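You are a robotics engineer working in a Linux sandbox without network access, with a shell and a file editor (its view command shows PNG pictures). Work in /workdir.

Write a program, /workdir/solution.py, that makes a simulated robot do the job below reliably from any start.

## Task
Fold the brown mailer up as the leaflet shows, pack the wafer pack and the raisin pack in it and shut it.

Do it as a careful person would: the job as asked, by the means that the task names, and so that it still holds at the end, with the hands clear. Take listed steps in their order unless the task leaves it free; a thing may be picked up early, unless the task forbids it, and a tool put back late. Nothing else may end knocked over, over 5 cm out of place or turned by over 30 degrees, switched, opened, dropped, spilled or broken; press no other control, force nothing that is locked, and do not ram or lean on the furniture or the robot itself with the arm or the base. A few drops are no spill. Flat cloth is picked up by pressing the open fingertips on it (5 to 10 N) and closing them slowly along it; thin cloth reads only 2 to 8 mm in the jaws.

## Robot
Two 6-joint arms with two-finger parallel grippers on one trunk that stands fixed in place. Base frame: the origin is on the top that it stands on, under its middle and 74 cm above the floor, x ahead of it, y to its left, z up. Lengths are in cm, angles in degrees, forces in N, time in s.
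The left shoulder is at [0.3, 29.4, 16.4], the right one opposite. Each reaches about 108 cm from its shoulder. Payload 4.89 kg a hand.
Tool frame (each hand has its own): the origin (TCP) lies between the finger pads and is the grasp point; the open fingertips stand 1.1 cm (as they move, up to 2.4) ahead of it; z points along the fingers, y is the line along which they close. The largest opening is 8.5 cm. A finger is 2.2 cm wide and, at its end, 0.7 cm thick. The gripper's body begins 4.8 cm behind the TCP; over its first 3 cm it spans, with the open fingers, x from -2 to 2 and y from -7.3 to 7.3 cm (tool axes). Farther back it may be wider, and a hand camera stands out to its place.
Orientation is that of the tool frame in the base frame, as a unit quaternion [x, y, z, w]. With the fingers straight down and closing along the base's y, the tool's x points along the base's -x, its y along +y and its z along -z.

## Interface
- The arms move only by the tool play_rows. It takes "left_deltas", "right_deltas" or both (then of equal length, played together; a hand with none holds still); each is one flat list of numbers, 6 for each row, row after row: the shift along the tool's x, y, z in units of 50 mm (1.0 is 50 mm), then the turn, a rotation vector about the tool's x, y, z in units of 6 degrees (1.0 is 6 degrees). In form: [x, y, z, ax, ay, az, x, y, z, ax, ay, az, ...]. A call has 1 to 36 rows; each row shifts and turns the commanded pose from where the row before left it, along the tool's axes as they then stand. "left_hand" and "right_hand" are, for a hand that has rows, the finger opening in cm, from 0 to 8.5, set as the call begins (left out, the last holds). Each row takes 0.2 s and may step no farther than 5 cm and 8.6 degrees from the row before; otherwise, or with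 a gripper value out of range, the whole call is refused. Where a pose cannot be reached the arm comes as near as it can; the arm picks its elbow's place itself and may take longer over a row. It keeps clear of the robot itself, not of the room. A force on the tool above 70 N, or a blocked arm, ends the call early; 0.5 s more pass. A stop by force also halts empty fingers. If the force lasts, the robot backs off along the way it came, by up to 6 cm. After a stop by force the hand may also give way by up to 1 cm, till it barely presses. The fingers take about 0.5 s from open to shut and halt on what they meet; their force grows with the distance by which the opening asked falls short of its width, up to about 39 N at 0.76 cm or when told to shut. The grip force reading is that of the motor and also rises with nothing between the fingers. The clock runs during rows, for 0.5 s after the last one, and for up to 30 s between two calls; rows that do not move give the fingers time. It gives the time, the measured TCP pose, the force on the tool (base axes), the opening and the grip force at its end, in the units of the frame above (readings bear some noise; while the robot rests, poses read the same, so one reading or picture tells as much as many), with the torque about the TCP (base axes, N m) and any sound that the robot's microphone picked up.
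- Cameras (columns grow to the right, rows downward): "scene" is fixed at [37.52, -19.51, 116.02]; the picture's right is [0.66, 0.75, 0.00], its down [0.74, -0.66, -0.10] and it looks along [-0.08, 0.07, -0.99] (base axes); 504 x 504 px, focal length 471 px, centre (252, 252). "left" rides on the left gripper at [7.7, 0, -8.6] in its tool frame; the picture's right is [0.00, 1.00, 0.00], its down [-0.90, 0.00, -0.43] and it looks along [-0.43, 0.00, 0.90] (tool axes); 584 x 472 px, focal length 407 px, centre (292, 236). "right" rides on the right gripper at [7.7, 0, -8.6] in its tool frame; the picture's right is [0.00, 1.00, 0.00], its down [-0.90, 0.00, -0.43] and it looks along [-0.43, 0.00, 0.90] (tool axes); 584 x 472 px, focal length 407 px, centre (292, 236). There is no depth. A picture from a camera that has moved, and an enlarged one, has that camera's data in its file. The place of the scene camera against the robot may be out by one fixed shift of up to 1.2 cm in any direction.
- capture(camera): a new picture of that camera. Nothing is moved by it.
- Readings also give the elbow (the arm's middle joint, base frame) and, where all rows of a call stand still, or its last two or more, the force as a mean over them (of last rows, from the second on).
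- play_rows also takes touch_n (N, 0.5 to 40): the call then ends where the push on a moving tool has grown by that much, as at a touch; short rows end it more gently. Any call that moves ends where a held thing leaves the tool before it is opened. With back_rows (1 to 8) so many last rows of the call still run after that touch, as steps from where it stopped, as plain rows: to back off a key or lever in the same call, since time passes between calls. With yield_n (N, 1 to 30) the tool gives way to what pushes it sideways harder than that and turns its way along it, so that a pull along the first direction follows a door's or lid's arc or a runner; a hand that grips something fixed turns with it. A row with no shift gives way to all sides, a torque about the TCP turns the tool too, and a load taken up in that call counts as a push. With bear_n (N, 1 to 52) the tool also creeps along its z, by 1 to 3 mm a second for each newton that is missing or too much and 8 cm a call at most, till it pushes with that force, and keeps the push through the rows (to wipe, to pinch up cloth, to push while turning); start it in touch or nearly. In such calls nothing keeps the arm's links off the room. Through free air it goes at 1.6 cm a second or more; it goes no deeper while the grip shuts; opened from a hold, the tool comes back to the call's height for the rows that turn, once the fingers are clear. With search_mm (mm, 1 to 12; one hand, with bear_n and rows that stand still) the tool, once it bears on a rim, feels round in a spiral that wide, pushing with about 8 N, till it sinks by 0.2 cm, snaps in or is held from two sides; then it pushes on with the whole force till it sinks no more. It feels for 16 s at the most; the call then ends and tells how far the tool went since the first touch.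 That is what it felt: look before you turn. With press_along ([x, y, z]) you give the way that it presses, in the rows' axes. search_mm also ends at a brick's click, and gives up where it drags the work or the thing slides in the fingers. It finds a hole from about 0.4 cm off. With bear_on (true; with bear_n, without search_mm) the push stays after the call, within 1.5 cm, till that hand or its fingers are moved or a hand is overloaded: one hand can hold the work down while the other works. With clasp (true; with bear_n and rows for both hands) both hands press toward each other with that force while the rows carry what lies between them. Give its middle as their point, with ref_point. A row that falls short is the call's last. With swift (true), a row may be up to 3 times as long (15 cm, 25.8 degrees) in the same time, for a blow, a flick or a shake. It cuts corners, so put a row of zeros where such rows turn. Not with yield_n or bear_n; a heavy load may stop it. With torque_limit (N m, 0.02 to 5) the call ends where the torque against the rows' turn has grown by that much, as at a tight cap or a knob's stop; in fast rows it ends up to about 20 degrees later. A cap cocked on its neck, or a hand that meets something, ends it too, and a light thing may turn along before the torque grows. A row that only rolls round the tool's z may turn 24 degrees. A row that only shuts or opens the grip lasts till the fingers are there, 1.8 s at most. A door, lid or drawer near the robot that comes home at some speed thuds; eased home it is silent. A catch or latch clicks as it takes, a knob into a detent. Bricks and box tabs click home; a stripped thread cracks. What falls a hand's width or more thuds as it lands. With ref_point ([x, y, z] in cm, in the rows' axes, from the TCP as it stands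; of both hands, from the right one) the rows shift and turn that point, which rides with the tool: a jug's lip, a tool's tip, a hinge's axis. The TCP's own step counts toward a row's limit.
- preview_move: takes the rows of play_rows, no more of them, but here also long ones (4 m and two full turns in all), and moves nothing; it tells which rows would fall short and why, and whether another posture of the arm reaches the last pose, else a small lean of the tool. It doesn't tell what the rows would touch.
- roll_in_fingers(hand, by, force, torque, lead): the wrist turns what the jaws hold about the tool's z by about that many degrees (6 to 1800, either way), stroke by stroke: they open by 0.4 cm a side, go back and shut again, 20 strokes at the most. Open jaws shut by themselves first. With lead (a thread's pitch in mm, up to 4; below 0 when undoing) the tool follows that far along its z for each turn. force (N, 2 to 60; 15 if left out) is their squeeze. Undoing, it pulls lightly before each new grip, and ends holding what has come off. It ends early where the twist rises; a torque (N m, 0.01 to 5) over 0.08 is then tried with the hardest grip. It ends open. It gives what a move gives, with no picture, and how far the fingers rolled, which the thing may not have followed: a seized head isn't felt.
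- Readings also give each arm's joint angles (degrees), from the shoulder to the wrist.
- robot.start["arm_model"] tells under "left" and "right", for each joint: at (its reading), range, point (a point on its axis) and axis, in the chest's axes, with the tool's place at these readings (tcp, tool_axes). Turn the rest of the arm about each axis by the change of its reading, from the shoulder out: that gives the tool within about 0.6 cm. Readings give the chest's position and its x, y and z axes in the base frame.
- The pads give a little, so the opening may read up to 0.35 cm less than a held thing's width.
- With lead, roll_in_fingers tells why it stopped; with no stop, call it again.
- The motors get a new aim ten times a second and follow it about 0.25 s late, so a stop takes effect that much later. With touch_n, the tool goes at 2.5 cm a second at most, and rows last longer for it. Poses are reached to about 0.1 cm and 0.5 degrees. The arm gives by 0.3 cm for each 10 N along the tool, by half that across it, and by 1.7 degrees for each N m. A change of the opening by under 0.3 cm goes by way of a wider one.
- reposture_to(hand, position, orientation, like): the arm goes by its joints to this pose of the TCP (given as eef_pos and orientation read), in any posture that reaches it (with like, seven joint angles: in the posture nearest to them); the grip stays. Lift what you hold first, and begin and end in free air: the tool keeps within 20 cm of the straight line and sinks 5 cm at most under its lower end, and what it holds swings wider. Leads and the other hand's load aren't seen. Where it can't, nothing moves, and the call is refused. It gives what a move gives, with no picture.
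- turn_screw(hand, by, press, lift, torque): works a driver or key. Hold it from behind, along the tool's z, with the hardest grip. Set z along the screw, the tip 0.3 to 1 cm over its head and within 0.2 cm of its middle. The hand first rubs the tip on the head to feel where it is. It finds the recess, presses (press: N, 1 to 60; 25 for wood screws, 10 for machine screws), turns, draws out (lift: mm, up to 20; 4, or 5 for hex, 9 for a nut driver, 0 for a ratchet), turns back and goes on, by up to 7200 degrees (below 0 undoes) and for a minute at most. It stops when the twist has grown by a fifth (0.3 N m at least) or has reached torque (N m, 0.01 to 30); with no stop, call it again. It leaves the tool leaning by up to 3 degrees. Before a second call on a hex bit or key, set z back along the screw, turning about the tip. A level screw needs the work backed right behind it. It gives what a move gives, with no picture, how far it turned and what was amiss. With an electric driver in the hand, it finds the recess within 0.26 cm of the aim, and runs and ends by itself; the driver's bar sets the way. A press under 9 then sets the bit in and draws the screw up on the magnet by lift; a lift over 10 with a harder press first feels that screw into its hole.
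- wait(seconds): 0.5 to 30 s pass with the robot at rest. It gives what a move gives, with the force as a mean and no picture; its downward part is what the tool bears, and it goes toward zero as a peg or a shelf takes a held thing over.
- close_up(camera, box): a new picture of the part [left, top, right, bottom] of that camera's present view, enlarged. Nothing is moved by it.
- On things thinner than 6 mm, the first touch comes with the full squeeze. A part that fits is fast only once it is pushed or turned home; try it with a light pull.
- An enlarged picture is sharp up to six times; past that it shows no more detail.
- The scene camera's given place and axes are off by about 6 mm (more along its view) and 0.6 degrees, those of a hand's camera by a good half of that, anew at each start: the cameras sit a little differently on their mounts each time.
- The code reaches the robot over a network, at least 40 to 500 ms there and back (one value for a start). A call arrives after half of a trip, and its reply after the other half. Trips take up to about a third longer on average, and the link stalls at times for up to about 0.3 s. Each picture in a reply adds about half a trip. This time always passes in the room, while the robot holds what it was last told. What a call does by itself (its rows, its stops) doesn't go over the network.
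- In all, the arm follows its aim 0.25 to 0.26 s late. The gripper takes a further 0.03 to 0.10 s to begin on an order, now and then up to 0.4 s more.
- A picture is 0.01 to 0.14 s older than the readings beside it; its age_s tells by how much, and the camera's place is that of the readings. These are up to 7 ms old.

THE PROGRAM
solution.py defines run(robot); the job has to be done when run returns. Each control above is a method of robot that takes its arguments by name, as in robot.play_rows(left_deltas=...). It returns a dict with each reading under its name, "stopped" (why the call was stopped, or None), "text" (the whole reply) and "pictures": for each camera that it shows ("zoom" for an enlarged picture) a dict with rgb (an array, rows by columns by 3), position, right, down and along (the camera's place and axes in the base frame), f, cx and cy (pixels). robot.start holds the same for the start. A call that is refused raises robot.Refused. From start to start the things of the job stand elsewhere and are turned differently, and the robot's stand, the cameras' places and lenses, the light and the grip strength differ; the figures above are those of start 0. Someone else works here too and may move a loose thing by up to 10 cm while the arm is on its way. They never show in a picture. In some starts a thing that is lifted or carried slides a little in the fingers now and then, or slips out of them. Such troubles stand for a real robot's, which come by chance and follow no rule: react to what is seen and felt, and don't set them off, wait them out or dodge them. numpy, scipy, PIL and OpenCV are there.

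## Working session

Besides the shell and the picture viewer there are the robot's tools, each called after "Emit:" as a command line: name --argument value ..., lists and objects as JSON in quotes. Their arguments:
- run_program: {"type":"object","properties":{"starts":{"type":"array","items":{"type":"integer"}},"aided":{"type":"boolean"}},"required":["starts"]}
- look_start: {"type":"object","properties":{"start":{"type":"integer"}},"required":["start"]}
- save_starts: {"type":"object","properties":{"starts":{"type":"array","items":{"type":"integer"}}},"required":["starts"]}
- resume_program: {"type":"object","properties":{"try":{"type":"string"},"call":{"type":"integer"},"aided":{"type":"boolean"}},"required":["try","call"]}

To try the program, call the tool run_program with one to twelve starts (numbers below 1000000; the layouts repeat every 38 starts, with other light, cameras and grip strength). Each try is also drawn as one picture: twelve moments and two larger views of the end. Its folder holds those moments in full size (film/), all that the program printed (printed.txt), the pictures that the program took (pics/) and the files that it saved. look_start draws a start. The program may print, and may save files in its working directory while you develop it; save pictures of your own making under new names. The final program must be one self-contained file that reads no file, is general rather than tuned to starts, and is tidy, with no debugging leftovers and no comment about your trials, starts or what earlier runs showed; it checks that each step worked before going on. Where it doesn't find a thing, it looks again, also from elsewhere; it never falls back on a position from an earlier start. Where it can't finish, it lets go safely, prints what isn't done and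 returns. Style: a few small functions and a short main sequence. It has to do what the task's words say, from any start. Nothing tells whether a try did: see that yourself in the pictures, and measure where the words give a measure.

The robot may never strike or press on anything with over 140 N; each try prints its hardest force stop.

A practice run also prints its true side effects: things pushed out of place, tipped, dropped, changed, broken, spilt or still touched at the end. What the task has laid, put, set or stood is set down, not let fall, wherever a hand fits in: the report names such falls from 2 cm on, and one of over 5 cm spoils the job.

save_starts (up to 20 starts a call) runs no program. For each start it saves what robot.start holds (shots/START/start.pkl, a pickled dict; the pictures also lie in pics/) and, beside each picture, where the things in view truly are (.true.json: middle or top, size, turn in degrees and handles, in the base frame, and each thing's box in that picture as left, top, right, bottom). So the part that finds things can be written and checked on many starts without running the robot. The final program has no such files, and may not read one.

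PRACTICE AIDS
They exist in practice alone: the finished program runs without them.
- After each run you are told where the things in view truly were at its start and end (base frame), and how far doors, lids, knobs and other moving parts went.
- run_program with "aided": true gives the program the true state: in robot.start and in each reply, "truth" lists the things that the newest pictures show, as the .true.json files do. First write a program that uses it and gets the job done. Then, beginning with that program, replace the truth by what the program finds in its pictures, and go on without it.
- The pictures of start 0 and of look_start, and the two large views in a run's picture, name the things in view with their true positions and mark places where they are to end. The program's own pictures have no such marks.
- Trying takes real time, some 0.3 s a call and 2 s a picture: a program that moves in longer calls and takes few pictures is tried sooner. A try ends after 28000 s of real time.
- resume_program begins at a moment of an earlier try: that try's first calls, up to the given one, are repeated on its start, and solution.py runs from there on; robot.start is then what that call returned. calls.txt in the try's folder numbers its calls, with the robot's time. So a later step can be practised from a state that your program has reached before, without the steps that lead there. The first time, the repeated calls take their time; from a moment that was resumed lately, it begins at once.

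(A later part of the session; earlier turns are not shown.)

```bash
cd /workdir; sed -n 860,1300p dev/prog.py
```

```text
             for lean in (0, 20) for camera in (0, 180, -90, 90)]
    hand, pose = best(itertools.product(cell.hands, poses), lambda hand, pose: hand.room(
        [move(z=-0.7) @ pose, move(*1.5 * way, -0.7) @ pose], hand.other.side @ ASIDE[0]), "the blank is out of reach")
    hand.other.make_way([pose, move(*1.5 * way) @ pose])
    hand.travel(move(z=0.5) @ pose, 8.5)
    hand.press(15)
    hand.go(move(*1.5 * way) @ hand.aim, cm=1)


def drag_blank(cell, shape, mailer, ways, packs):
    """Clears the packs away, pinches the blank by one end and drags it along that hand's way. Returns its place."""
    for attempt in range(5):
        mailer = find_blank(cell, shape, unflat(mailer)) if attempt else mailer
        before = fit(cell.look("scene"), shape, unflat(mailer))
        hands = cell.hands[::1 if mailer[1, 3] > (0 if mailer[0, 1] > 0 else -99) else -1]
        plan = next(filter(None, (plan_drag(hand, mailer, ways[hand]) for hand in hands)), None)
        way = slide(unflat(mailer), *ways[plan[0] if plan else hands[0]])
        swept = [mailer, *way, flat(25, -6, 90), flat(25, 6, 90)]
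        for name in [name for name in packs if in_the_way(name, packs[name], swept)]:
            park(cell, name)
            del packs[name]
        if not plan:
            nudge(cell, mailer)
            continue
        hand, pose, flap, path = plan
        hand.make_way([pose])
        hold(hand.other, mailer, inv(mailer) @ pose)
        if attempt > 2 or (abs(fit(cell.look("scene"), shape, before) - before)[:3] < (1.2, 1.2, 3)).all():
            break
    else:
        raise Failure("the blank could not be brought within reach")
    drawn = flap.crease
    scoop(hand, flap)
    path = [pose @ inv(path[0]) @ flap.crease @ inv(drawn) @ path[0] for pose in path]
    hand.go(path[0], cm=1, deg=5)
    hand.other.make_way(path)
    hand.go(*path, cm=1.5, deg=4)
    hand.back_off(4, 4)
    return ways[hand][-1]


def fetch(cell):
    """Brings the blank beside the post, lid to the rear and front wall half raised.

    Returns the hand on that side, the blank's frame, and whether it lay backwards; then its tuck flap is raised too.
    """
    mailer = find_blank(cell, blank_shape())
    # The table stands in a corner: the leaflet and a wall are beyond the lid, and the room is open at the blank's +X.
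    (x, y, _), reach, backwards = unflat(mailer), placed(mailer, BLANK)[:, 0], int(mailer[0, 1] > 0)
    near = cell.hands[backwards]
    if backwards:
        cell.leaflet_feet = [max(34.5, reach.max() - 2)]
        cell.walls = np.array([[-99, -95], [max(60.5, x + 53), max(62, y + 60)]])
    else:
        cell.leaflet_feet = [min(-6.5, reach.min() + 1)]
        cell.walls = np.array([[min(-28, x - 53), min(-62, y - 60)], [99, 95]])
    packs = {name: find_pack(cell, name) for name in PACKS}
    if backwards:
        ways = {hand: [hand.mirror(place) for place in HALF_TURN] for hand in cell.hands}
        mailer = find_blank(cell, blank_shape(flap=50), drag_blank(cell, blank_shape(), mailer, ways, packs))
    place = near.mirror(STATIONS[backwards][0])
    drag_blank(cell, blank_shape(flap=50 * backwards), mailer, dict.fromkeys(cell.hands, [place]), packs)
    mailer = find_blank(cell, blank_shape(50, 50 * backwards), place)
    check((abs(unflat(mailer) - place) < (2, 2, 5)).all(), "the blank did not follow the hand")
    return near, near.facing(mailer), backwards


# ---------------------------------------------------------------- front and back wall

def pusher(crease, camera, lean, angle, radius=4.8):
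    """Shut fingers against the outside of a wall that stands at that angle."""
    half = 1.1 if camera == 0 else 0.7
    x, z = HINGE + radius * polar(angle) + (0.15 + half * abs(polar(angle + lean)[1])) * polar(angle - 90)
    return crease @ tips((x, 0, z), down(camera, 0, lean))


def overbend(hand, crease, camera, leans, start):
    """Bends a wall so far past upright that it springs back to upright. crease() is its crease's frame."""
    def at(angle):
        return pusher(crease(), camera, np.interp(angle, (55, 100, 135), leans), angle)
    angle = top = 156
    hand.go(*[at(a) for a in (55, 70, 85, 100, 115, 130, 140) if a >= start], cm=1.2)
    for _ in range(5):
        hand.go(at(angle), cm=0.3, still=3)
        short = np.degrees((inv(crease()) @ (hand.pose - at(top)))[[0, 2], 3] @ polar(top - 90) / 4.8)
        if short < 1.4 or np.linalg.norm(hand.force) > 40:
            break
        angle += min(5, short + 1)
    check(short < 6 and np.linalg.norm(hand.force) > 2, "a wall could not be bent over")
    hand.cell.wait(2)
    hand.go(*[at(a) for a in (145, 130, 115, 100, 85, 70)], cm=1.5)


def raise_back_wall(hand, mailer, flap_is_flat):
    """Lifts the lid by the tuck flap, and with it the back wall, then bends the wall over from behind."""
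    hand.make_way()
    held = hold(hand.other, mailer, hold_pose(-3.5, -2.5, -90, 35))
    flap = Flap(held() @ flat(-3, 22.89, 90), 5.66, -1)
    if not flap_is_flat:
        hand.travel(flap.under(25), 5)
    if flap_is_flat or not take(hand, flap):
        scoop(hand, flap)

    def lifted(angle):
        return move(*mailer[:3, :3] @ (0, *17.24 * (polar(angle) - (1, 0)))) @ flap.pinch()

    def behind(y, z, lean):
        return held() @ tips((-5, y, z), down(90, 90, lean))
    hand.go(*map(lifted, (10, 20, 35, 55, 75, 88, 100, 108)), cm=1.5)
    hand.cell.wait(3)
    hand.go(*map(lifted, (88, 75, 65)), cm=2)
    check(hand.opening > 0.1, "the lid slipped from the jaws")
    hand.back_off(5)
    hand.cell.height = HIGH
    hand.travel(behind(26, 9, 12), 0, 26)
    hand.go(behind(24, 4.5, 12), behind(18, 4.5, 5), behind(10, 4.5, 0), cm=2)
    overbend(hand, lambda: held() @ flat(-5, 5.65, 90), 0, (0, 0, 30), 100)
    hand.go(behind(19, 4.5, 0), behind(24, 9, 12), behind(24, 26, 12))
    return held()


def raise_front_wall(hand, mailer):
    held = hold(hand.other, mailer, hold_pose(-16.5, 0, 180, 20))
    hand.travel(pusher(held() @ flat(-2, -5.65, -90), 90, 0, 25, 7), 0)
    overbend(hand, lambda: held() @ flat(-2, -5.65, -90), 90, (2, 20, 20), 55)
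    hand.go(move(z=10) @ hand.aim)
    return held()


# ---------------------------------------------------------------- ears and side walls

# The shut fingertips' x, y, z; the wrist's lean outward and to the front; the camera's azimuth.
BACK_EAR = [(14.7, 11.2, 1.8, 38, 25, 0), (12.9, 11.2, 1.5, 43, 25, 0), (13.0, 7.8, 1.5, 45, 9, 0),
            (13.3, 6.2, 1.7, 46, 8, 0), (13.1, 4.2, 1.9, 45, 18, -12), (12.0, 2.6, 2.1, 36, 26, -40),
            (10.4, 1.9, 2.2, 24, 26, -70), (8.8, 1.9, 2.2, 18, 25, -90), (7.3, 2.5, 2.2, 18, 23, -90),
            (6.4, 3.8, 2.2, 18, 22, -90)]
FRONT_EAR = [(10.3, -9.7, 1.3, 5, -2, -90), (11.2, -8.6, 1.3, 5, 1, -90), (12.8, -6.9, 1.3, 10, 5, -90),
             (13.3, -4.8, 1.4, 16, 6, -90), (12.4, -2.8, 1.6, 20, 4, -90), (10.2, -2.0, 2.4, 20, 0, -90),
             (9, -1.9, 3, 18, -2, -90), (7.5, -2.3, 3, 17, -4, -90), (6.6, -3.3, 3, 17, -6, -90)]
# The outer and the inner wall's angles while they rise on one pad.
RISE = [(4, 65), (15, 85), (32, 102), (50, 120), (70, 140), (84, 154)]
# The inner fingertip's x and z and the wrist's lean while it rolls the inner wall down.
CURL = [(19.5, 13, 10), (19.3, 8.3, 10), (15.2, 8.6, 10), (10.6, 9.8, 15),
        (7.7, 8.6, 22), (6.9, 7.3, 25), (6.6, 5.8, 15), (7.0, 4.7, 5)]
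FLOOR_HOLD = tips((-7.5, 0.5, 0.9), rx(24) @ ry(-3) @ down(90))
WALL_HOLD = tips((-9, 0.3, 2.2), down(90, -90, 30))


def fold_ears(hand, held):
    for keys, entry, height in ((BACK_EAR, move(1.5, -6.5, 25), HIGH), (FRONT_EAR, move(z=2), 11)):
        path = [tips((x, y, z), rx(front) @ ry(out) @ down(camera)) for x, y, z, out, front, camera in keys]
        hand.travel(held() @ entry @ path[0], 0, height)
        hand.go(held() @ path[0])
        for part in path[1:5], path[5:]:
            hand.go(*[held() @ pose for pose in part], cm=1.2)
        hand.cell.wait(2)
        hand.go(*[held() @ pose for pose in (path[-2], path[-3], path[-4], move(z=6) @ path[-4])], cm=1.5)


def roll_side(hand, held):
    """Raises the outer wall and rolls the inner wall over the ears. Returns held() moved to where the wall was felt."""
    flap = Flap(held() @ move(16.31, -0.2), 6.17, -1)
    drawn = flap.crease
    scoop(hand, flap)

    def felt():
        return held() @ inv(drawn) @ flap.crease

    def wall(y=-0.7):
        return Flap(felt() @ move(y=y), 6.17, -1)
    hand.grip(5)
    hand.go(*[wall(-0.2).under(inner, HINGE + (9.33, 0) + 6.98 * polar(outer)) for outer, inner in RISE], cm=0.9)
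    hand.cell.wait(1)
    hand.go(*[wall().at(point, 5) for point in ((9, 13), (14, 14.5), (21, 14))], cm=2)
    hand.go(*[wall().at((x, z), lean, 4.3, -1) for x, z, lean in CURL[:2]], opening=4.3)
    for part in CURL[2:4], CURL[4:]:
        hand.go(*[wall().at((x, z), lean, 4.3, -1) for x, z, lean in part], cm=0.8)
    for opening, z in (3.2, 4.2), (2.2, 3.9), (1.4, 3.7), (0, 3.6):
        hand.go(wall().at((9.05, z), 0, opening, 0), cm=0.3, opening=opening)
    check(0.7 < hand.opening < 2.2, "a side wall did not roll over its ears")
    return felt


def seat_tabs(hand, held):
    """Pinches the doubled wall lightly and pushes it down, again and again, until its tabs click into the floor."""
    def at(z):
        return held() @ tips((9, 3, z), down(-90, -90, 36))
    hand.grip(2)
    hand.go(at(3.2), cm=0.8, deg=5)
    hand.clicks = 0
    hand.grip(0.72)
    for _ in range(8):
        clicked = hand.clicks >= 2
        hand.go(at(1.6), cm=0.3)
        hand.bear(46, 8)
        if clicked:
            break
        for opening in (0, 1.5, 0.72) * (hand.clicks < 2):
            hand.grip(opening)
    hand.go(at(3.5), cm=0.5, opening=3)
    hand.go(at(3.5) @ move(z=-7))
    check(hand.clicks, "a side wall's tabs did not click home")


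def fold_side(hand, held):
    fold_ears(hand, held)
    held = roll_side(hand, held)
    seat_tabs(hand, held)
    return held()


def take_over(hand, mailer):
    """This hand pinches the finished side wall at the mailer's +X, and the other one lets go."""
    pose = mailer @ FLIP_X @ WALL_HOLD
    hand.travel(pose @ move(z=-7), 4, LOW)
    hand.go(pose)
    hand.grip(0)
    check(0.7 < hand.opening < 1.3, "the jaws missed a side wall")
    if hand.other.opening > 0.2:
        hand.other.back_off(3)
    hand.other.rest()


def slide_box(hand, place, newtons=25):
    """The hand that pinches a side wall slides the box to the other hand's place for it, and holds it down."""
    mailer = hand.other.side @ flat(*place)
    if hand.force[2] > 8:
        hand.go(move(z=GIVE * hand.force[2]) @ hand.aim, cm=0.3, still=2)
    hand.aim = hand.pose
    hand.go(mailer @ WALL_HOLD, cm=2, deg=4)
    check(hand.opening > 0.7, "the box slipped from the jaws")
    if newtons:
        hand.press(newtons)
    return hand.holding(mailer)


# ---------------------------------------------------------------- the lid

# The front fingertip, across the open lid and out of its plane, while a wing is folded.
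WING = [(16, -3.2), (12.5, -3.2), (12.4, 2.3), (11.5, 4), (10.2, 4.6), (8.5, 4.6), (7, 4), (5.5, 2.5)]
BRACE = move(8.85, 0, 6.9) @ down(0, 0, 24) @ move(1.1) @ tips((0, 0, 0), np.eye(4), 8.5)


def lid(mailer, slope):
    """The frame of the lid, with its origin on the hinge, when it stands so far above level."""
    return mailer @ move(0, 5.65, HINGE[1]) @ rx(84) @ move(y=6.28) @ rx(96 - slope)


def fold_wing(hand, held):
    """Folds a wing flat onto the lid, from where it springs back to square."""
    frame = lid(held(), 114)

    def at(x, out, opening=5):
        return frame @ tips((x, 4.5, out - opening / 2), rz(112) @ rx(-90), opening)
    hand.travel(at(*WING[0]), 5)
    hand.go(*[at(*key) for key in WING[1:]], cm=1)
    for opening in 3, 1.5, 0.8:
        hand.go(at(5.3, opening / 2 + 0.15, opening), cm=0.5, opening=opening)
    hand.cell.wait(2)
    hand.go(*[at(*key) for key in (*WING[:4:-1], (13, 4))], cm=0.8, opening=5)


def fold_tuck_flap(hand, held):
    """Pinches the flap from above and bends it past square, with the lid tipped back to keep the wrist high."""
    mailer = held()

    def at(angle, out=1.2):
        slope = np.interp(angle, (65, 112), (112, 122))
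        return lid(mailer, slope) @ move(4.5, 10.96) @ rx(angle) @ tips((0, out, 0), rx(90))
    hand.travel(at(0, 8), 8.5)
    hand.go(at(0))
    hand.grip(0)
    check(hand.opening > 0.1, "the jaws missed the tuck flap")
    hand.go(*map(at, (20, 40, 60, 80, 100, 112)), cm=1.5)
    hand.cell.wait(2)
    hand.go(*map(at, (100, 85, 65)), cm=1.5)
    hand.grip(3.4)
    hand.go(at(65, 7.5), move(z=8) @ at(65, 7.5))


def straddle(mailer, slope, lag):
    """The pose and opening with one fingertip on the lid and one on the flap. The tool lags behind the lid."""
    opening = 3.2 * polar(105)[1] / polar(lag)[0]
    corner = lid(mailer, slope) @ move(2, 11.11, -0.15)
    return corner @ tips((0, *3.2 * polar(105)), rx(90 - lag), opening, 1), opening


def swing_lid(hand, mailer, start):
    """The other hand braces a side wall; this one swings the lid down with the flap held in, and presses it home."""
    def pressing(slope, steepness=90):
        return lid(mailer, slope) @ tips((2, 7.2, -0.15), rx(90 + slope - steepness), 4.4, -1)

    def at(slope):
        return straddle(mailer, slope, np.interp(slope, (18, 35, 95), (45, 35, 5)))
    bracing = [mailer @ FLIP_X @ move(0, y, z) @ BRACE for y, z in ((-10, 21), (-7, 10), (0, 3), (0, 0.5))]
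    hand.make_way()
    hand.other.travel(bracing[0], 8.5)
    hand.other.go(*bracing)
    hand.other.press(30)
    pose, opening = at(start)
    hand.travel(pose @ move(z=-6), opening)
    hand.go(pose, cm=1)
    for slope in [slope for slope in (95, 75, 55, 35, 18) if slope < start - 9]:
        hand.go(at(slope + 9)[0], at(slope)[0], cm=1.2, opening=at(slope)[1])
    hand.go(pressing(14, 75), pressing(10), cm=0.7, deg=5)
    hand.go(pressing(-0.5), cm=0.4, still=5)
    hand.go(move(z=4) @ hand.aim, cm=0.8)
    hand.make_way()
    hand.other.go(*bracing[::-1])


def shut(hand, mailer):
    """Swings the lid down until it is seen to stay there."""
    mailer, slope = find_box(hand, mailer, [114])
    for _ in range(3):
        swing_lid(hand, hand.facing(mailer), max(slope, 28) + 2)
        mailer, slope = find_box(hand, mailer, [0, 30, 60])
        if slope < 15:
            return
    raise Failure("the lid does not stay down")


# ---------------------------------------------------------------- packing

def look_into(hand, mailer, name):
    """The pack's place in the box's frame, or None where it isn't seen there."""
    seen = spot_pack(hand.cell.look(hand.name), name, 1.2)
    place = seen and (inv(mailer) @ seen[0])[:2, 3]
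    return place if seen and (abs(place) < (7, 5)).all() else None


def put_in(cell, mailer, name, y, slid):
    """Brings the pack in over a side wall, sets it down at y and slides it back from there. Returns the hand."""
    def deliver(hand, grasp, span, way):
        over, spot = way[-1] @ grasp, move(*mailer[:2, 1] * (y + 4), -2.7) @ way[-1] @ grasp
        poses = [frame @ grasp for frame in way[:5] + [move(z=6) @ frame for frame in way[4::5]]] + [move(z=8.5) @ spot]
        if carry(hand, span, poses, spot):
            hand.go(move(*mailer[:2, 1] * slid, 0.1) @ hand.aim, cm=0.5)
        hand.grip(span + 0.8)
        hand.go(raised(hand.aim, 10), raised(over, 12))
        return look_into(hand, mailer, name) is not None

    def goals(side):
        beside, *above = [(mailer @ move(x * side, -4))[:2, 3] for x in (21, 11, 0)]
        return [(unflat(mailer)[2], (min(beside[0], 28.5), beside[1]), *above)]
    return move_pack(cell, name, goals, deliver)


def push_back(hand, mailer):
    """Feels for the gap in front of the wafer pack and pushes the pack to the back, where the open jaws don't fit."""
    def at(y, z):
        return mailer @ tips((0, y, z), down(-90, 90, 5))
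    hand.travel(at(-3.3, 10), 0)
    for y in -3.9, -4.3, -4.7, -3.5:
        hand.go(at(-3.3, 4.5), at(y, 3.3), cm=2)
        if not hand.go(at(y, 0.9), cm=0.4, touch_n=4)["stopped"]:
            hand.go(at(-0.7, 0.9), at(-2.5, 2), cm=0.7)
        hand.go(at(-3.3, 4.5), at(-3.3, 10))
        place = look_into(hand, mailer, "wafer")
        if place is not None and place[1] > 1:
            return
    raise Failure("the wafer pack did not go to the back of the box")


def pack_box(cell, mailer):
    centres = np.array([(x, y, z) for x in (-5, 0, 5) for y, z in ((0, 2), (7, 10), (9, 16))])
    cell.box = np.c_[placed(mailer, centres), [6] * len(centres)]
    for hand in cell.hands:
        hand.make_way()
    cell.height = LOW
    push_back(put_in(cell, mailer, "wafer", 0, 0), mailer)
    put_in(cell, mailer, "raisin", -2.7, 0.9).make_way()
    cell.height = HIGH


# ---------------------------------------------------------------- the job

def fold_box(near, mailer, backwards):
    """Folds the walls, the sides and the lid's flaps; returns the box's frame."""
    far, (_, for_side, for_wing, for_packing) = near.other, STATIONS[backwards]
    mailer = raise_front_wall(near, raise_back_wall(near, mailer, not backwards)) @ FLIP_X
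    held = hold(near, mailer, FLOOR_HOLD, opening=0)
    far.go(raised(far.aim, LOW))
    take_over(far, fold_side(far, held))
    fold_side(near, slide_box(far, for_side))
    near.rest()
    held = slide_box(far, for_wing)
    fold_wing(near, held)
    fold_tuck_flap(near, held)
    take_over(near, held())
    fold_wing(far, slide_box(near, for_wing))
    far.make_way()
    slide_box(near, for_packing, 0)
    near.back_off(3)
    return flat(*far.mirror(for_packing))


def let_go(cell):
    """Sets down what a hand still carries, opens both hands and draws them back."""
    for hand in cell.hands * 2:
        with contextlib.suppress(Failure, cell.robot.Refused):
            hand.aim, hand.other.load = hand.pose, 0
            if hand.opening > 3 and cell.reading[hand.name + "_finger_force"] > 10:
                hand.go(move(z=2 - hand.aim[2, 3]) @ hand.aim, cm=0.5, touch_n=3)
            if hand.aim[2, 3] < HIGH - 1:
                hand.back_off(np.clip(hand.opening + 1, 5.5, 8.5), 5)
                hand.go(raised(hand.aim, HIGH))


def run(robot):
    cell = Cell(robot)
    undone = ["folding the mailer", "packing it", "shutting it"]
    try:
        near, mailer, backwards = fetch(cell)
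        mailer = fold_box(near, mailer, backwards)
        undone.pop(0)
        pack_box(cell, mailer)
        undone.pop(0)
        shut(near, mailer)
        near.make_way()
    except (Failure, robot.Refused) as trouble:
        let_go(cell)
        print(f"Not done: {', '.join(undone)} ({trouble})")
```

```bash
cd /workdir; cat /tmp/w242.txt | cut -c1-220; echo ======; cat /tmp/w247.txt | cut -c1-220
```

```text
202 take_over   r:26.8,7.0,4.3 F-1,1,-0 o3.97/0 | 
203 take_over>grip   r:26.6,6.9,4.4 F-2,-6,-0 o0.95/24 | 
206 slide_box   r:27.8,-24.9,4.4 F1,0,1 o0.95/24 | 
207 slide_box>press   r:27.9,-24.9,4.3 F-4,-0,21 o0.95/24 | 
271 slide_box   r:27.8,-25.0,4.1 F1,-0,1 o0.95/24 | 
272 slide_box   r:21.8,-14.3,4.2 F0,1,-0 o0.95/24 | 
273 slide_box>press   r:21.9,-14.4,4.0 F-6,-1,23 o0.95/24 | 
277 fold_wing   l:25.3,4.2,11.3 F1,1,1 o5.04/0 | 
278 fold_wing   l:25.5,4.2,11.4 F0,0,0 o3.1/0 | 
279 fold_wing   l:25.5,4.2,11.4 F-0,1,1 o1.54/2 | 
280 fold_wing   l:25.4,4.2,11.4 F-2,2,1 o0.78/6 | 
281 fold_wing wait   | 
282 fold_wing   l:31.3,9.0,11.9 F0,-0,-0 o4.99/0 | 
286 fold_tuck_flap   l:21.1,4.0,20.0 F-0,-1,0 o8.47/0 | 
287 fold_tuck_flap>grip   l:21.1,4.0,19.9 F0,0,-0 o0.32/19 | 
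288 fold_tuck_flap   l:23.5,2.1,16.7 F1,7,10 o0.32/18 | 
289 fold_tuck_flap wait   | 
290 fold_tuck_flap   l:24.0,1.6,19.3 F0,2,3 o0.28/18 | 
291 fold_tuck_flap>grip   l:24.0,1.5,19.2 F0,1,0 o3.4/0 | 
292 fold_tuck_flap   l:27.3,-1.2,32.0 F1,0,-0 o3.4/0 | 
295 take_over   l:33.6,-0.5,4.3 F1,0,0 o3.97/0 | 
296 take_over>grip   l:33.6,-0.4,4.4 F0,1,0 o0.97/24 | 
298 take_over>back_off   r:24.7,-16.8,9.0 F-0,1,-1 o3.05/0 | 
301 slide_box   l:21.9,14.4,4.3 F-0,-0,0 o0.97/24 | 
302 slide_box>press   l:21.9,14.4,4.3 F-5,-4,25 o0.97/24 | 
306 fold_wing   r:25.3,-4.2,11.3 F1,-1,1 o5.08/0 | 
307 fold_wing   r:25.3,-4.2,11.4 F1,-0,-0 o3.0/0 | 
308 fold_wing   r:25.4,-4.2,11.5 F-0,1,1 o1.58/1 | 
309 fold_wing   r:25.4,-4.2,11.5 F-1,0,1 o0.78/5 | 
310 fold_wing wait   | 
311 fold_wing   r:31.1,-9.0,12.0 F0,-0,0 o4.99/0 | 
314 slide_box   l:21.9,14.5,3.5 F1,0,4 o0.9/24 | 
315 slide_box   l:29.6,11.7,4.2 F-0,0,-0 o0.96/24 | 
======
192 take_over   r:27.9,7.3,4.2 F1,-0,0 o4.04/0 | 
193 take_over>grip   r:27.9,7.1,4.2 F1,-4,-1 o0.94/31 | 
196 slide_box   r:27.6,-25.1,4.3 F1,0,-1 o0.94/31 | 
197 slide_box>press   r:27.7,-25.1,4.2 F-6,-0,26 o0.94/31 | 
253 slide_box   r:27.6,-25.1,4.1 F1,0,0 o0.94/31 | 
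254 slide_box   r:22.0,-14.4,4.3 F1,-0,0 o0.94/32 | 
255 slide_box>press   r:22.1,-14.4,4.0 F-3,2,14 o0.94/31 | 
259 fold_wing   l:25.3,4.1,11.3 F1,2,0 o5.05/0 | 
260 fold_wing   l:25.4,4.0,11.5 F1,1,1 o3.04/0 | 
261 fold_wing   l:25.4,4.0,11.5 F-0,1,1 o1.5/1 | 
262 fold_wing   l:25.5,4.1,11.5 F-0,0,0 o0.82/2 | 
263 fold_wing wait   | 
264 fold_wing   l:31.2,9.0,12.0 F0,1,-1 o5.0/0 | 
268 fold_tuck_flap   l:21.0,3.9,19.9 F0,-0,-1 o8.45/0 | 
269 fold_tuck_flap>grip   l:21.0,4.0,19.9 F-0,-0,0 o0.32/26 | 
270 fold_tuck_flap   l:23.4,1.9,16.4 F0,2,6 o0.27/26 | 
271 fold_tuck_flap wait   | 
272 fold_tuck_flap   l:23.9,1.5,19.2 F-2,-1,3 o0.27/26 | 
273 fold_tuck_flap>grip   l:23.9,1.5,19.2 F0,1,1 o3.41/0 | 
274 fold_tuck_flap   l:27.2,-1.1,31.9 F-0,-0,0 o3.41/0 | 
277 take_over   l:33.7,-0.6,4.3 F-0,-0,0 o4.0/0 | 
278 take_over>grip   l:33.7,-0.5,4.3 F4,2,0 o0.97/31 | 
280 take_over>back_off   r:24.8,-16.6,9.2 F0,-1,-0 o3.07/0 | 
283 slide_box   l:21.9,14.5,4.3 F0,0,1 o0.97/31 | 
284 slide_box>press   l:22.0,14.4,4.3 F-2,2,23 o0.97/31 | 
288 fold_wing   r:25.3,-4.2,11.3 F2,-0,0 o5.04/0 | 
289 fold_wing   r:25.4,-4.2,11.4 F2,0,0 o3.08/0 | 
290 fold_wing   r:25.4,-4.2,11.4 F1,0,1 o1.55/1 | 
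291 fold_wing   r:25.4,-4.2,11.4 F-0,-0,0 o0.84/2 | 
292 fold_wing wait   | 
293 fold_wing   r:31.1,-9.1,11.9 F-1,0,-0 o5.06/0 | 
296 slide_box   l:21.8,14.4,4.3 F-1,0,0 o0.97/31 | 
297 slide_box   l:29.7,11.8,4.3 F1,-1,-0 o0.97/31 | 
```

```bash
cd /workdir; ls runs/101_start242 runs/101_start242/pics runs/101_start242/film; cat dev/inline.py; cat runs/101_start242/printed.txt | tail -30
```

```text
runs/101_start242:
calls.txt
film
film.png
log.txt
pics
printed.txt
replies.pkl
solution.py

runs/101_start242/film:
00_0s.png
01_32s.png
02_63s.png
03_100s.png
04_164s.png
05_236s.png
06_364s.png
07_478s.png
08_592s.png
09_731s.png
10_826s.png
11_996s.png

runs/101_start242/pics:
000_left.json
000_left.png
000_right.json
000_right.png
000_scene.json
000_scene.png
007_scene.json
007_scene.png
008_left.json
008_left.png
009_right.json
009_right.png
015_left.json
015_left.png
019_left.json
019_left.png
020_scene.json
020_scene.png
021_scene.json
021_scene.png
024_left.json
024_left.png
025_scene.json
025_scene.png
026_scene.json
026_scene.png
032_right.json
032_right.png
046_scene.json
046_scene.png
049_right.json
049_right.png
064_scene.json
064_scene.png
067_left.json
067_left.png
087_scene.json
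087_scene.png
116_right.json
116_right.png
120_right.json
120_right.png
367_scene.json
367_scene.png
370_right.json
370_right.png
375_right.json
375_right.png
386_right.json
386_right.png
393_right.json
393_right.png
394_scene.json
394_scene.png
399_left.json
399_left.png
410_scene.json
410_scene.png
413_left.json
413_left.png
423_left.json
423_left.png
428_left.json
428_left.png
431_left.json
431_left.png
460_left.json
460_left.png
463_left.json
463_left.png
487_left.json
487_left.png
490_left.json
490_left.png
514_left.json
514_left.png
517_left.json
517_left.png
"""writes solution.py = prog.py + an inline call logger (needs no other file)"""
p=open('/workdir/dev/prog.py').read(); t=open('/workdir/dev/trace_dev.py').read()
t=t.replace('"""logging proxy for practice runs"""\n','').replace("sys.path.insert(0,'/workdir/dev')\nimport prog\n",
"class _G:\n    def __getattr__(s,n): return globals()[n]\n    def __setattr__(s,n,v): globals()[n]=v\nprog=_G(); _run=run\n")
t=t.replace("f.filename.endswith('prog.py')","f.filename==_run.__code__.co_filename and f.lineno<=%d"%p.count('\n'))
a=t.index("        s.old=pickle.load"); b=t.index("        s.rec=s.old[:1]")
t=t[:a]+"        s.old=[('start',{},robot.start)]\n"+t[b:]
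a=t.index("    def swap(s):"); b=t.index("    def say(")
t=t[:a]+"    def swap(s): pass\n"+t[b:]
t=t.replace("P=Proxy(robot,resume); P.swap()","P=Proxy(robot,resume); instrument(P)").replace("prog.run(P)","_run(P)").replace("; pickle.dump(P.versions,open('versions.pkl','wb'))","")
t+="def run(robot): traced(robot,None)\n"
open('/workdir/solution.py','w').write(p+'\n\n# ==== LOGGER\n'+t)
FAILED at call 465 Failure('the lid does not stay down') @ shut:1179
Not done: shutting it (the lid does not stay down)
```

```bash
cd /workdir; for s in 242 243 247; do echo == $s; grep -nE "swing_lid|shut" runs/101_start$s/log.txt | head -30 | cut -c1-230; done
```

```text
== 242
428:386 swing_lid>travel   r:29.8,-9.7,29.0 F-0,0,-0 o8.53/0 | 
429:387 swing_lid>travel   r:29.8,-9.6,28.5 F1,0,-1 o8.53/0 | 
430:388 shut>swing_lid   r:20.6,-5.2,8.1 F-0,-0,0 o8.53/0 | 
431:389 swing_lid>press   r:20.7,-5.2,7.3 F0,0,-0 o8.53/0 | 
433:391 swing_lid>travel   l:13.1,12.1,29.1 F-0,0,0 o3.1/0 | 
434:392 swing_lid>travel   l:13.2,11.6,23.1 F-1,-0,-0 o3.1/0 | 
435:393 shut>swing_lid   l:15.8,10.1,18.2 F1,1,4 o3.11/2 | 
436:394 shut>swing_lid   l:20.2,8.2,19.1 F-1,-2,4 o3.06/1 | 
437:395 shut>swing_lid   l:23.7,6.5,18.0 F1,-1,4 o3.28/1 | 
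438:396 shut>swing_lid   l:26.6,5.2,15.7 F1,-4,5 o3.48/1 | 
439:397 shut>swing_lid   l:28.5,4.3,12.6 F2,-2,2 o3.85/1 | 
440:398 shut>swing_lid   l:29.5,3.8,10.9 F10,-1,35 o5.53/19 | 
441:399 shut>swing_lid   l:28.8,4.2,10.1 F0,0,2 o4.7/1 | !! left-tool 6
442:400 shut>swing_lid   l:28.5,4.6,10.1 F-1,-1,4 o4.32/1 | 
443:401 shut>swing_lid   l:28.7,4.5,9.1 F-1,2,9 o4.49/2 | 
444:402 shut>swing_lid   l:28.7,4.5,12.8 F-0,1,1 o4.37/0 | 
447:405 shut>swing_lid   r:29.7,-9.3,28.0 F-0,1,-1 o8.52/0 | 
465:416 swing_lid>travel   r:29.6,-9.6,29.1 F0,-0,0 o8.52/0 | 
466:417 swing_lid>travel   r:29.8,-9.6,28.4 F-0,-0,-0 o8.52/0 | 
467:418 shut>swing_lid   r:20.6,-5.3,8.0 F0,0,1 o8.52/0 | 
468:419 swing_lid>press   r:20.6,-5.3,7.3 F0,0,-0 o8.52/0 | 
470:421 swing_lid>travel   l:28.6,4.4,29.0 F0,-0,-1 o3.54/0 | 
471:422 swing_lid>travel   l:28.4,4.6,20.3 F-0,0,0 o3.54/0 | 
472:423 shut>swing_lid   l:27.5,5.3,14.7 F3,-1,3 o3.6/2 | 
473:424 shut>swing_lid   l:28.4,4.7,12.7 F4,-2,2 o3.84/1 | 
474:425 shut>swing_lid   l:29.3,4.4,9.9 F6,-3,9 o4.53/2 | 
475:426 shut>swing_lid   l:28.5,4.8,10.0 F-0,-0,1 o4.36/1 | 
476:427 shut>swing_lid   l:28.7,4.7,9.0 F-1,5,12 o4.46/1 | 
477:428 shut>swing_lid   l:28.6,4.7,12.7 F-0,1,0 o4.34/0 | 
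480:431 shut>swing_lid   r:30.0,-9.7,28.1 F1,1,0 o8.55/0 | 
== 243
442:396 swing_lid>travel   r:29.7,-9.7,28.8 F-0,-1,-0 o8.53/0 | 
443:397 swing_lid>travel   r:29.8,-9.5,28.5 F-0,1,0 o8.53/0 | 
444:398 shut>swing_lid   r:20.6,-5.1,8.2 F-0,2,-0 o8.53/0 | 
445:399 swing_lid>press   r:20.7,-5.2,7.5 F0,0,-0 o8.53/0 | 
447:401 swing_lid>travel   l:12.4,12.1,29.0 F0,0,0 o3.08/0 | 
448:402 swing_lid>travel   l:12.5,12.1,22.8 F0,-1,-0 o3.08/0 | 
449:403 shut>swing_lid   l:15.6,10.6,18.1 F-0,3,5 o3.11/1 | 
450:404 shut>swing_lid   l:20.5,8.4,19.1 F1,0,5 o3.11/2 | 
451:405 shut>swing_lid   l:23.8,6.9,18.1 F-1,-2,4 o3.24/1 | 
452:406 shut>swing_lid   l:26.7,5.5,15.9 F2,-1,3 o3.47/1 | 
453:407 shut>swing_lid   l:28.6,4.6,12.8 F4,-0,2 o3.84/1 | 
454:408 shut>swing_lid   l:29.6,4.2,11.0 F8,-2,38 o5.32/21 | 
455:409 shut>swing_lid   l:29.2,4.3,10.2 F1,0,0 o4.77/1 | !! left-tool 5
456:410 shut>swing_lid   l:28.6,4.6,10.0 F-1,0,2 o4.39/0 | 
457:411 shut>swing_lid   l:28.7,4.5,9.1 F-1,1,9 o4.44/2 | 
458:412 shut>swing_lid   l:28.7,4.5,12.7 F-1,0,0 o4.37/0 | 
461:415 shut>swing_lid   r:29.7,-9.4,28.0 F0,1,-0 o8.53/0 | 
479:426 swing_lid>travel   r:29.8,-9.8,28.7 F-0,0,-0 o8.53/0 | 
480:427 swing_lid>travel   r:29.8,-9.5,28.4 F-0,1,-0 o8.53/0 | 
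481:428 shut>swing_lid   r:20.6,-5.3,8.2 F-0,-0,-0 o8.53/0 | 
482:429 swing_lid>press   r:20.7,-5.4,7.5 F-0,-0,0 o8.53/0 | 
484:431 swing_lid>travel   l:28.6,4.7,28.8 F0,-0,0 o3.47/0 | 
485:432 swing_lid>travel   l:28.7,4.6,20.8 F0,0,0 o3.47/0 | 
486:433 shut>swing_lid   l:27.2,5.1,15.0 F-1,0,1 o3.52/0 | 
487:434 shut>swing_lid   l:28.4,4.6,12.8 F1,-0,1 o3.82/0 | 
488:435 shut>swing_lid   l:29.2,4.2,10.1 F5,-2,8 o4.52/2 | 
489:436 shut>swing_lid   l:28.5,4.5,10.1 F-1,1,1 o4.43/0 | 
490:437 shut>swing_lid   l:28.6,4.5,9.1 F-0,2,8 o4.47/2 | 
491:438 shut>swing_lid   l:28.6,4.5,12.8 F-0,1,0 o4.43/0 | 
494:441 shut>swing_lid   r:29.8,-9.7,28.3 F-0,0,-0 o8.54/0 | 
== 247
408:368 swing_lid>travel   r:29.6,-9.7,29.1 F1,0,0 o8.49/0 | 
409:369 swing_lid>travel   r:29.7,-9.4,28.5 F-0,1,1 o8.49/0 | 
410:370 shut>swing_lid   r:20.6,-5.2,7.9 F0,1,0 o8.49/0 | 
411:371 swing_lid>press   r:20.6,-5.2,7.4 F0,0,2 o8.49/0 | 
413:373 swing_lid>travel   l:13.1,11.9,29.0 F1,-1,0 o3.07/0 | 
414:374 swing_lid>travel   l:12.9,11.8,23.0 F0,0,-1 o3.07/0 | 
415:375 shut>swing_lid   l:15.8,10.4,18.2 F-1,-1,4 o3.11/1 | 
416:376 shut>swing_lid   l:20.3,8.3,19.1 F0,1,4 o3.11/1 | 
417:377 shut>swing_lid   l:23.7,6.8,18.2 F1,0,6 o3.27/1 | 
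418:378 shut>swing_lid   l:26.6,5.4,15.9 F2,-2,4 o3.42/1 | 
419:379 shut>swing_lid   l:28.5,4.5,12.9 F3,-3,3 o3.81/1 | 
420:380 shut>swing_lid   l:29.0,4.2,10.0 F4,-2,1 o4.42/2 | 
421:381 shut>swing_lid   l:28.5,4.5,10.2 F0,-1,2 o4.4/0 | 
422:382 shut>swing_lid   l:28.6,4.4,8.8 F1,-1,3 o4.4/0 | 
423:383 shut>swing_lid   l:28.6,4.4,12.8 F-1,-0,0 o4.4/0 | 
426:386 shut>swing_lid   r:29.6,-9.6,28.2 F-0,1,1 o8.51/0 | 
```

```bash
cd /workdir; python - <<'E'
from PIL import Image
import glob
fs=['runs/101_start242/pics/428_left.png','runs/101_start242/pics/431_left.png','runs/101_start242/pics/460_left.png','runs/101_start242/pics/463_left.png']
g=sorted(glob.glob('runs/101_start247/pics/*_left.png'))[-4:]
print(g)
fs+=g
W=Image.new('RGB',(584*4,472*2))
for i,f in enumerate(fs): W.paste(Image.open(f),(584*(i%4),472*(i//4)))
W.save('/tmp/m.png')
E
```

```text
['runs/101_start247/pics/411_left.png', 'runs/101_start247/pics/414_left.png', 'runs/101_start247/pics/441_left.png', 'runs/101_start247/pics/445_left.png']
```

View /tmp/m.png

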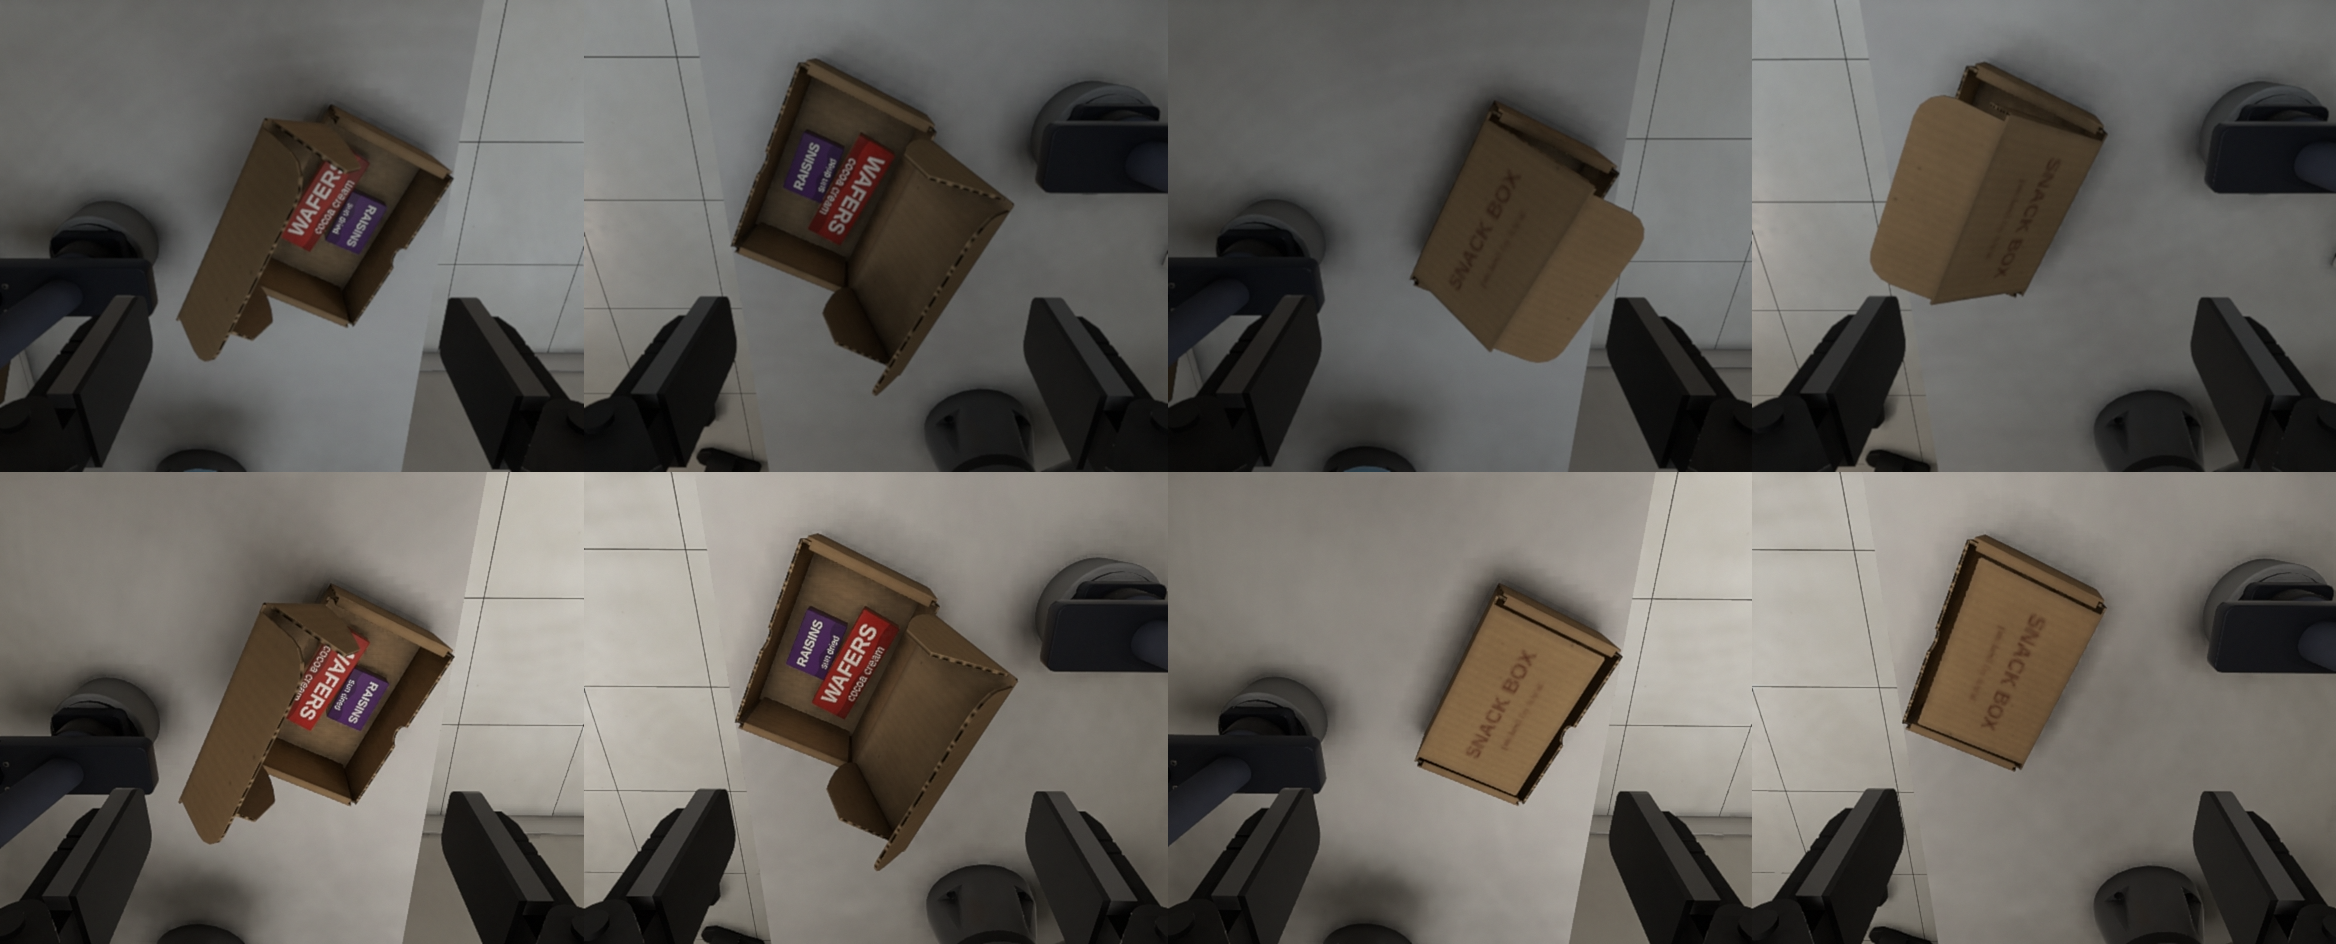

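```bash
cd /workdir; sed -n 425,446p runs/101_start242/calls.txt | cut -c1-150; sed -n 425,446p runs/101_start242/log.txt | cut -c1-200; cat dev/trace_dev.py; ls dev
```

```text
425 909.4 s play_rows
426 911.6 s play_rows
427 914.1 s play_rows
428 915.9 s play_rows
429 919.3 s play_rows
430 920.3 s play_rows
431 922.6 s play_rows
432 925.3 s play_rows
433 926.2 s play_rows
434 929.3 s play_rows
435 930.2 s play_rows
436 930.5 s capture
437 937.0 s play_rows
438 938.0 s play_rows
439 938.2 s capture
440 946.1 s play_rows
441 947.1 s play_rows
442 949.7 s play_rows
443 950.6 s play_rows
444 953.0 s play_rows
445 955.0 s play_rows
446 956.8 s play_rows
    = find_box 25.00,4.00,65.00 114.6
384 make_way>travel   l:34.0,36.1,36.0 F0,0,1 o8.52/0 | 
385 make_way>travel   l:34.0,36.0,36.0 F-1,0,0 o8.52/0 | 
386 swing_lid>travel   r:29.8,-9.7,29.0 F-0,0,-0 o8.53/0 | 
387 swing_lid>travel   r:29.8,-9.6,28.5 F1,0,-1 o8.53/0 | 
388 shut>swing_lid   r:20.6,-5.2,8.1 F-0,-0,0 o8.53/0 | 
389 swing_lid>press   r:20.7,-5.2,7.3 F0,0,-0 o8.53/0 | 
390 press>bear   r:20.7,-5.2,7.3 F-3,-3,28 o8.57/1 | 
391 swing_lid>travel   l:13.1,12.1,29.1 F-0,0,0 o3.1/0 | 
392 swing_lid>travel   l:13.2,11.6,23.1 F-1,-0,-0 o3.1/0 | 
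393 shut>swing_lid   l:15.8,10.1,18.2 F1,1,4 o3.11/2 | 
394 shut>swing_lid   l:20.2,8.2,19.1 F-1,-2,4 o3.06/1 | 
395 shut>swing_lid   l:23.7,6.5,18.0 F1,-1,4 o3.28/1 | 
396 shut>swing_lid   l:26.6,5.2,15.7 F1,-4,5 o3.48/1 | 
397 shut>swing_lid   l:28.5,4.3,12.6 F2,-2,2 o3.85/1 | 
398 shut>swing_lid   l:29.5,3.8,10.9 F10,-1,35 o5.53/19 | 
399 shut>swing_lid   l:28.8,4.2,10.1 F0,0,2 o4.7/1 | !! left-tool 6
400 shut>swing_lid   l:28.5,4.6,10.1 F-1,-1,4 o4.32/1 | 
401 shut>swing_lid   l:28.7,4.5,9.1 F-1,2,9 o4.49/2 | 
402 shut>swing_lid   l:28.7,4.5,12.8 F-0,1,1 o4.37/0 | 
403 make_way>travel   l:33.9,36.4,35.8 F0,0,0 o4.37/0 | 
404 make_way>travel   l:34.0,35.9,36.0 F-0,0,0 o4.37/0 | 
"""logging proxy for practice runs"""
import os,sys,traceback,re,pickle,numpy as np
sys.path.insert(0,'/workdir/dev')
import prog
SKIP=('run','play','go','fold_box','<lambda>','<listcomp>','<genexpr>','wait','look')
def where():
    st=[f.name for f in traceback.extract_stack() if f.filename.endswith('prog.py')]
    return [n for n in st if n not in SKIP]
f=lambda v,d=1:','.join(f'{x:.{d}f}' for x in v)
def notes(r):
    t=r.get('text','')
    keep=[l.strip() for l in t.split('\n') if l.strip() and not re.match(r'\s*(time_s|left_|right_|chest|truth|picture|stops so far|left joints|right joints|hardest press)',l)]
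    return ' | '.join(keep)
class Proxy:
    def __init__(s,robot,resume=None,shots=()):
        s.old=pickle.load(open(f'/workdir/runs/{resume[0]}/replies.pkl','rb'))[:resume[1]+1] if resume else [('start',{},robot.start)]
        s.versions=[v for v in (pickle.load(open(f'/workdir/runs/{resume[0]}/versions.pkl','rb')) if resume else []) if v[0]<resume[1]]+[(len(s.old)-1,open('/workdir/dev/prog.py').read()+(open('/workdir/dev/over.py').read() if os.path.exists('/workdir/dev/over.py') else ''))]; s.cells=[]
        s.rec=s.old[:1]; s.r=robot; s.start=s.old[0][2]; s.Refused=robot.Refused; s.n=0; s.log=open('log.txt','w'); s.ang={}; s.pos={}; s.top=None; s.acc={}; s.shots=shots; s.t=0
    def swap(s):
        for n,src in s.versions:
            if n==s.n:
                keep={k:getattr(prog,k) for k in ('Failure','Cell','Hand','Flap')}
                exec(compile(src,'/workdir/dev/prog.py','exec'),vars(prog))
                for k,c in keep.items():
                    for a,v in vars(getattr(prog,k)).items():
                        if not a.startswith('__') or a=='__init__': setattr(c,a,v)
                    setattr(prog,k,c)
                instrument(s)
    def say(s,*a): print(*a,file=s.log,flush=True)
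    def __getattr__(s,name):
        def call(**k):
            w=where(); top='>'.join(w[:2]) if w and w[0] in('fetch','fold_side','pack_box','shut') else (w or [''])[0]
            if top!=s.top:
                s.flush(); s.top=top; s.first=s.n+1
            if s.n+1<len(s.old):
                n0,k0,r=s.old[s.n+1]
                if n0!=name or set(k0)!=set(k) or any(np.shape(k0[a])!=np.shape(k[a]) or (k0[a]!=k[a] if isinstance(k[a],str) else np.abs(np.subtract(k0[a],k[a],dtype=float)).max()>0.02) for a in k): print('DIVERGED at',s.n+1,w); raise SystemExit
            else: r=getattr(s.r,name)(**k)
            s.rec.append((name,k,dict(r)))
            s.n+=1; s.t=r.get('time_s',s.t)
            ch=[]
            for t in r.get('truth') or []:
                n=t['name']
                if 'now' in t:
                    a=''.join(x[0] for x in n.split()[2:]) if n.split()[-1]!='lid' else 'lid'
                    if abs(t['now']-s.ang.get(a,0))>1.5: s.ang[a]=t['now']; ch.append(f"{a}={t['now']:.0f}"); s.acc[a]=ch[-1]
                elif 'centre' in t and 'yaw' in t and len(n.split())==2:
                    v=np.r_[t['centre'],t['yaw']]; a={'brown':'M','wafer':'W','raisin':'R'}.get(n.split()[0],'Leaf')
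                    if a not in s.pos or (abs(v-s.pos[a])>(0.15,0.15,0.15,0.9)).any():
                        s.pos[a]=v; ch.append(f"{a}({f(v[:3])},{v[3]:.0f}"+(f" tilt{t['tilt']}" if t.get('tilt') else '')+')'); s.acc[a]=ch[-1]
            hs=[h for h in('left','right') if h+'_deltas' in k]
            d=' '.join(f"{h[0]}:{f(r[h+'_eef_pos'])} F{f(r[h+'_contact_force'],0)} o{r[h+'_opening']}/{r[h+'_finger_force']:.0f}" for h in hs)
            x=notes(r) if name=='play_rows' else ''
            x=re.sub(r'stopped in row (\d+) \(\w+ hand\): the force on the tool changed.*',r'touch \1',x); x=re.sub(r'stopped in row (\d+) \(\w+ hand\): the held thing left.*',r'left-tool \1',x)
            if x and not re.fullmatch(r'(heard: [click, ]*)?( \| )?((touch|left-tool) \d+)?',x) and s.n+1>len(s.old): print('   !',s.n,w[-2:],x[:260])
            s.say(s.n,'>'.join(w[-2:]),name if name!='play_rows' else '',k.get('camera',''),d,'|',*ch,('!! '+x[:230]) if x else '')
            s.swap()
            return r
        return call
    def flush(s):
        if s.top is not None and s.n+1>=len(s.old) and s.acc: print(f'[{s.first}-{s.n}] {s.t:.0f}s',s.top,*s.acc.values())
        s.acc={}
def watch(P,*names):
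    def wrapf(n,fn):
        def g(*a,**k):
            r=fn(*a,**k); v=r[0] if isinstance(r,tuple) and len(r)==2 and isinstance(r[0],np.ndarray) else r
            P.say('    =',n,f(prog.unflat(v),2) if isinstance(v,np.ndarray) and v.shape==(4,4) else f([np.nan if x is None else x for x in v],2) if isinstance(v,(np.ndarray,tuple)) else v,r[1] if v is not r else ''); return r
        return g
    for n in names: setattr(prog,n,wrapf(n,getattr(prog,n)))
def instrument(P):
    watch(P,'fit','find_box','find_blank','spot_pack','search_blank','look_into','land','bear_on_edge')
    lg=prog.let_go
    def let_go(cell):
        e=sys.exc_info()[1]; print('FAILED at call',P.n,repr(e),'@','>'.join(f'{x.name}:{x.lineno}' for x in traceback.extract_tb(e.__traceback__)[1:])); lg(cell)
    prog.let_go=let_go
def traced(robot,fn,resume=None):
    P=Proxy(robot,resume); P.swap()
    try: prog.run(P)
    except Exception as e:
        print('FAILED',repr(e),'@','>'.join(f'{x.name}:{x.lineno}' for x in traceback.extract_tb(e.__traceback__)[1:]))
    P.flush(); pickle.dump(P.rec,open('replies.pkl','wb')); pickle.dump(P.versions,open('versions.pkl','wb'))
__pycache__
allmock.sh
body.py
exp.py
fold.py
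geo.py
inline.py
lay.py
lib.py
main.py
mock.py
plan.py
prog.py
prog_076.py
prog_086.py
prog_092.py
prog_095.py
prog_098.py
prog_099.py
prog_100.py
prog_101.py
replay.py
seq.py
sheet.py
sol.sh
sum.py
top.py
trace_dev.py
```

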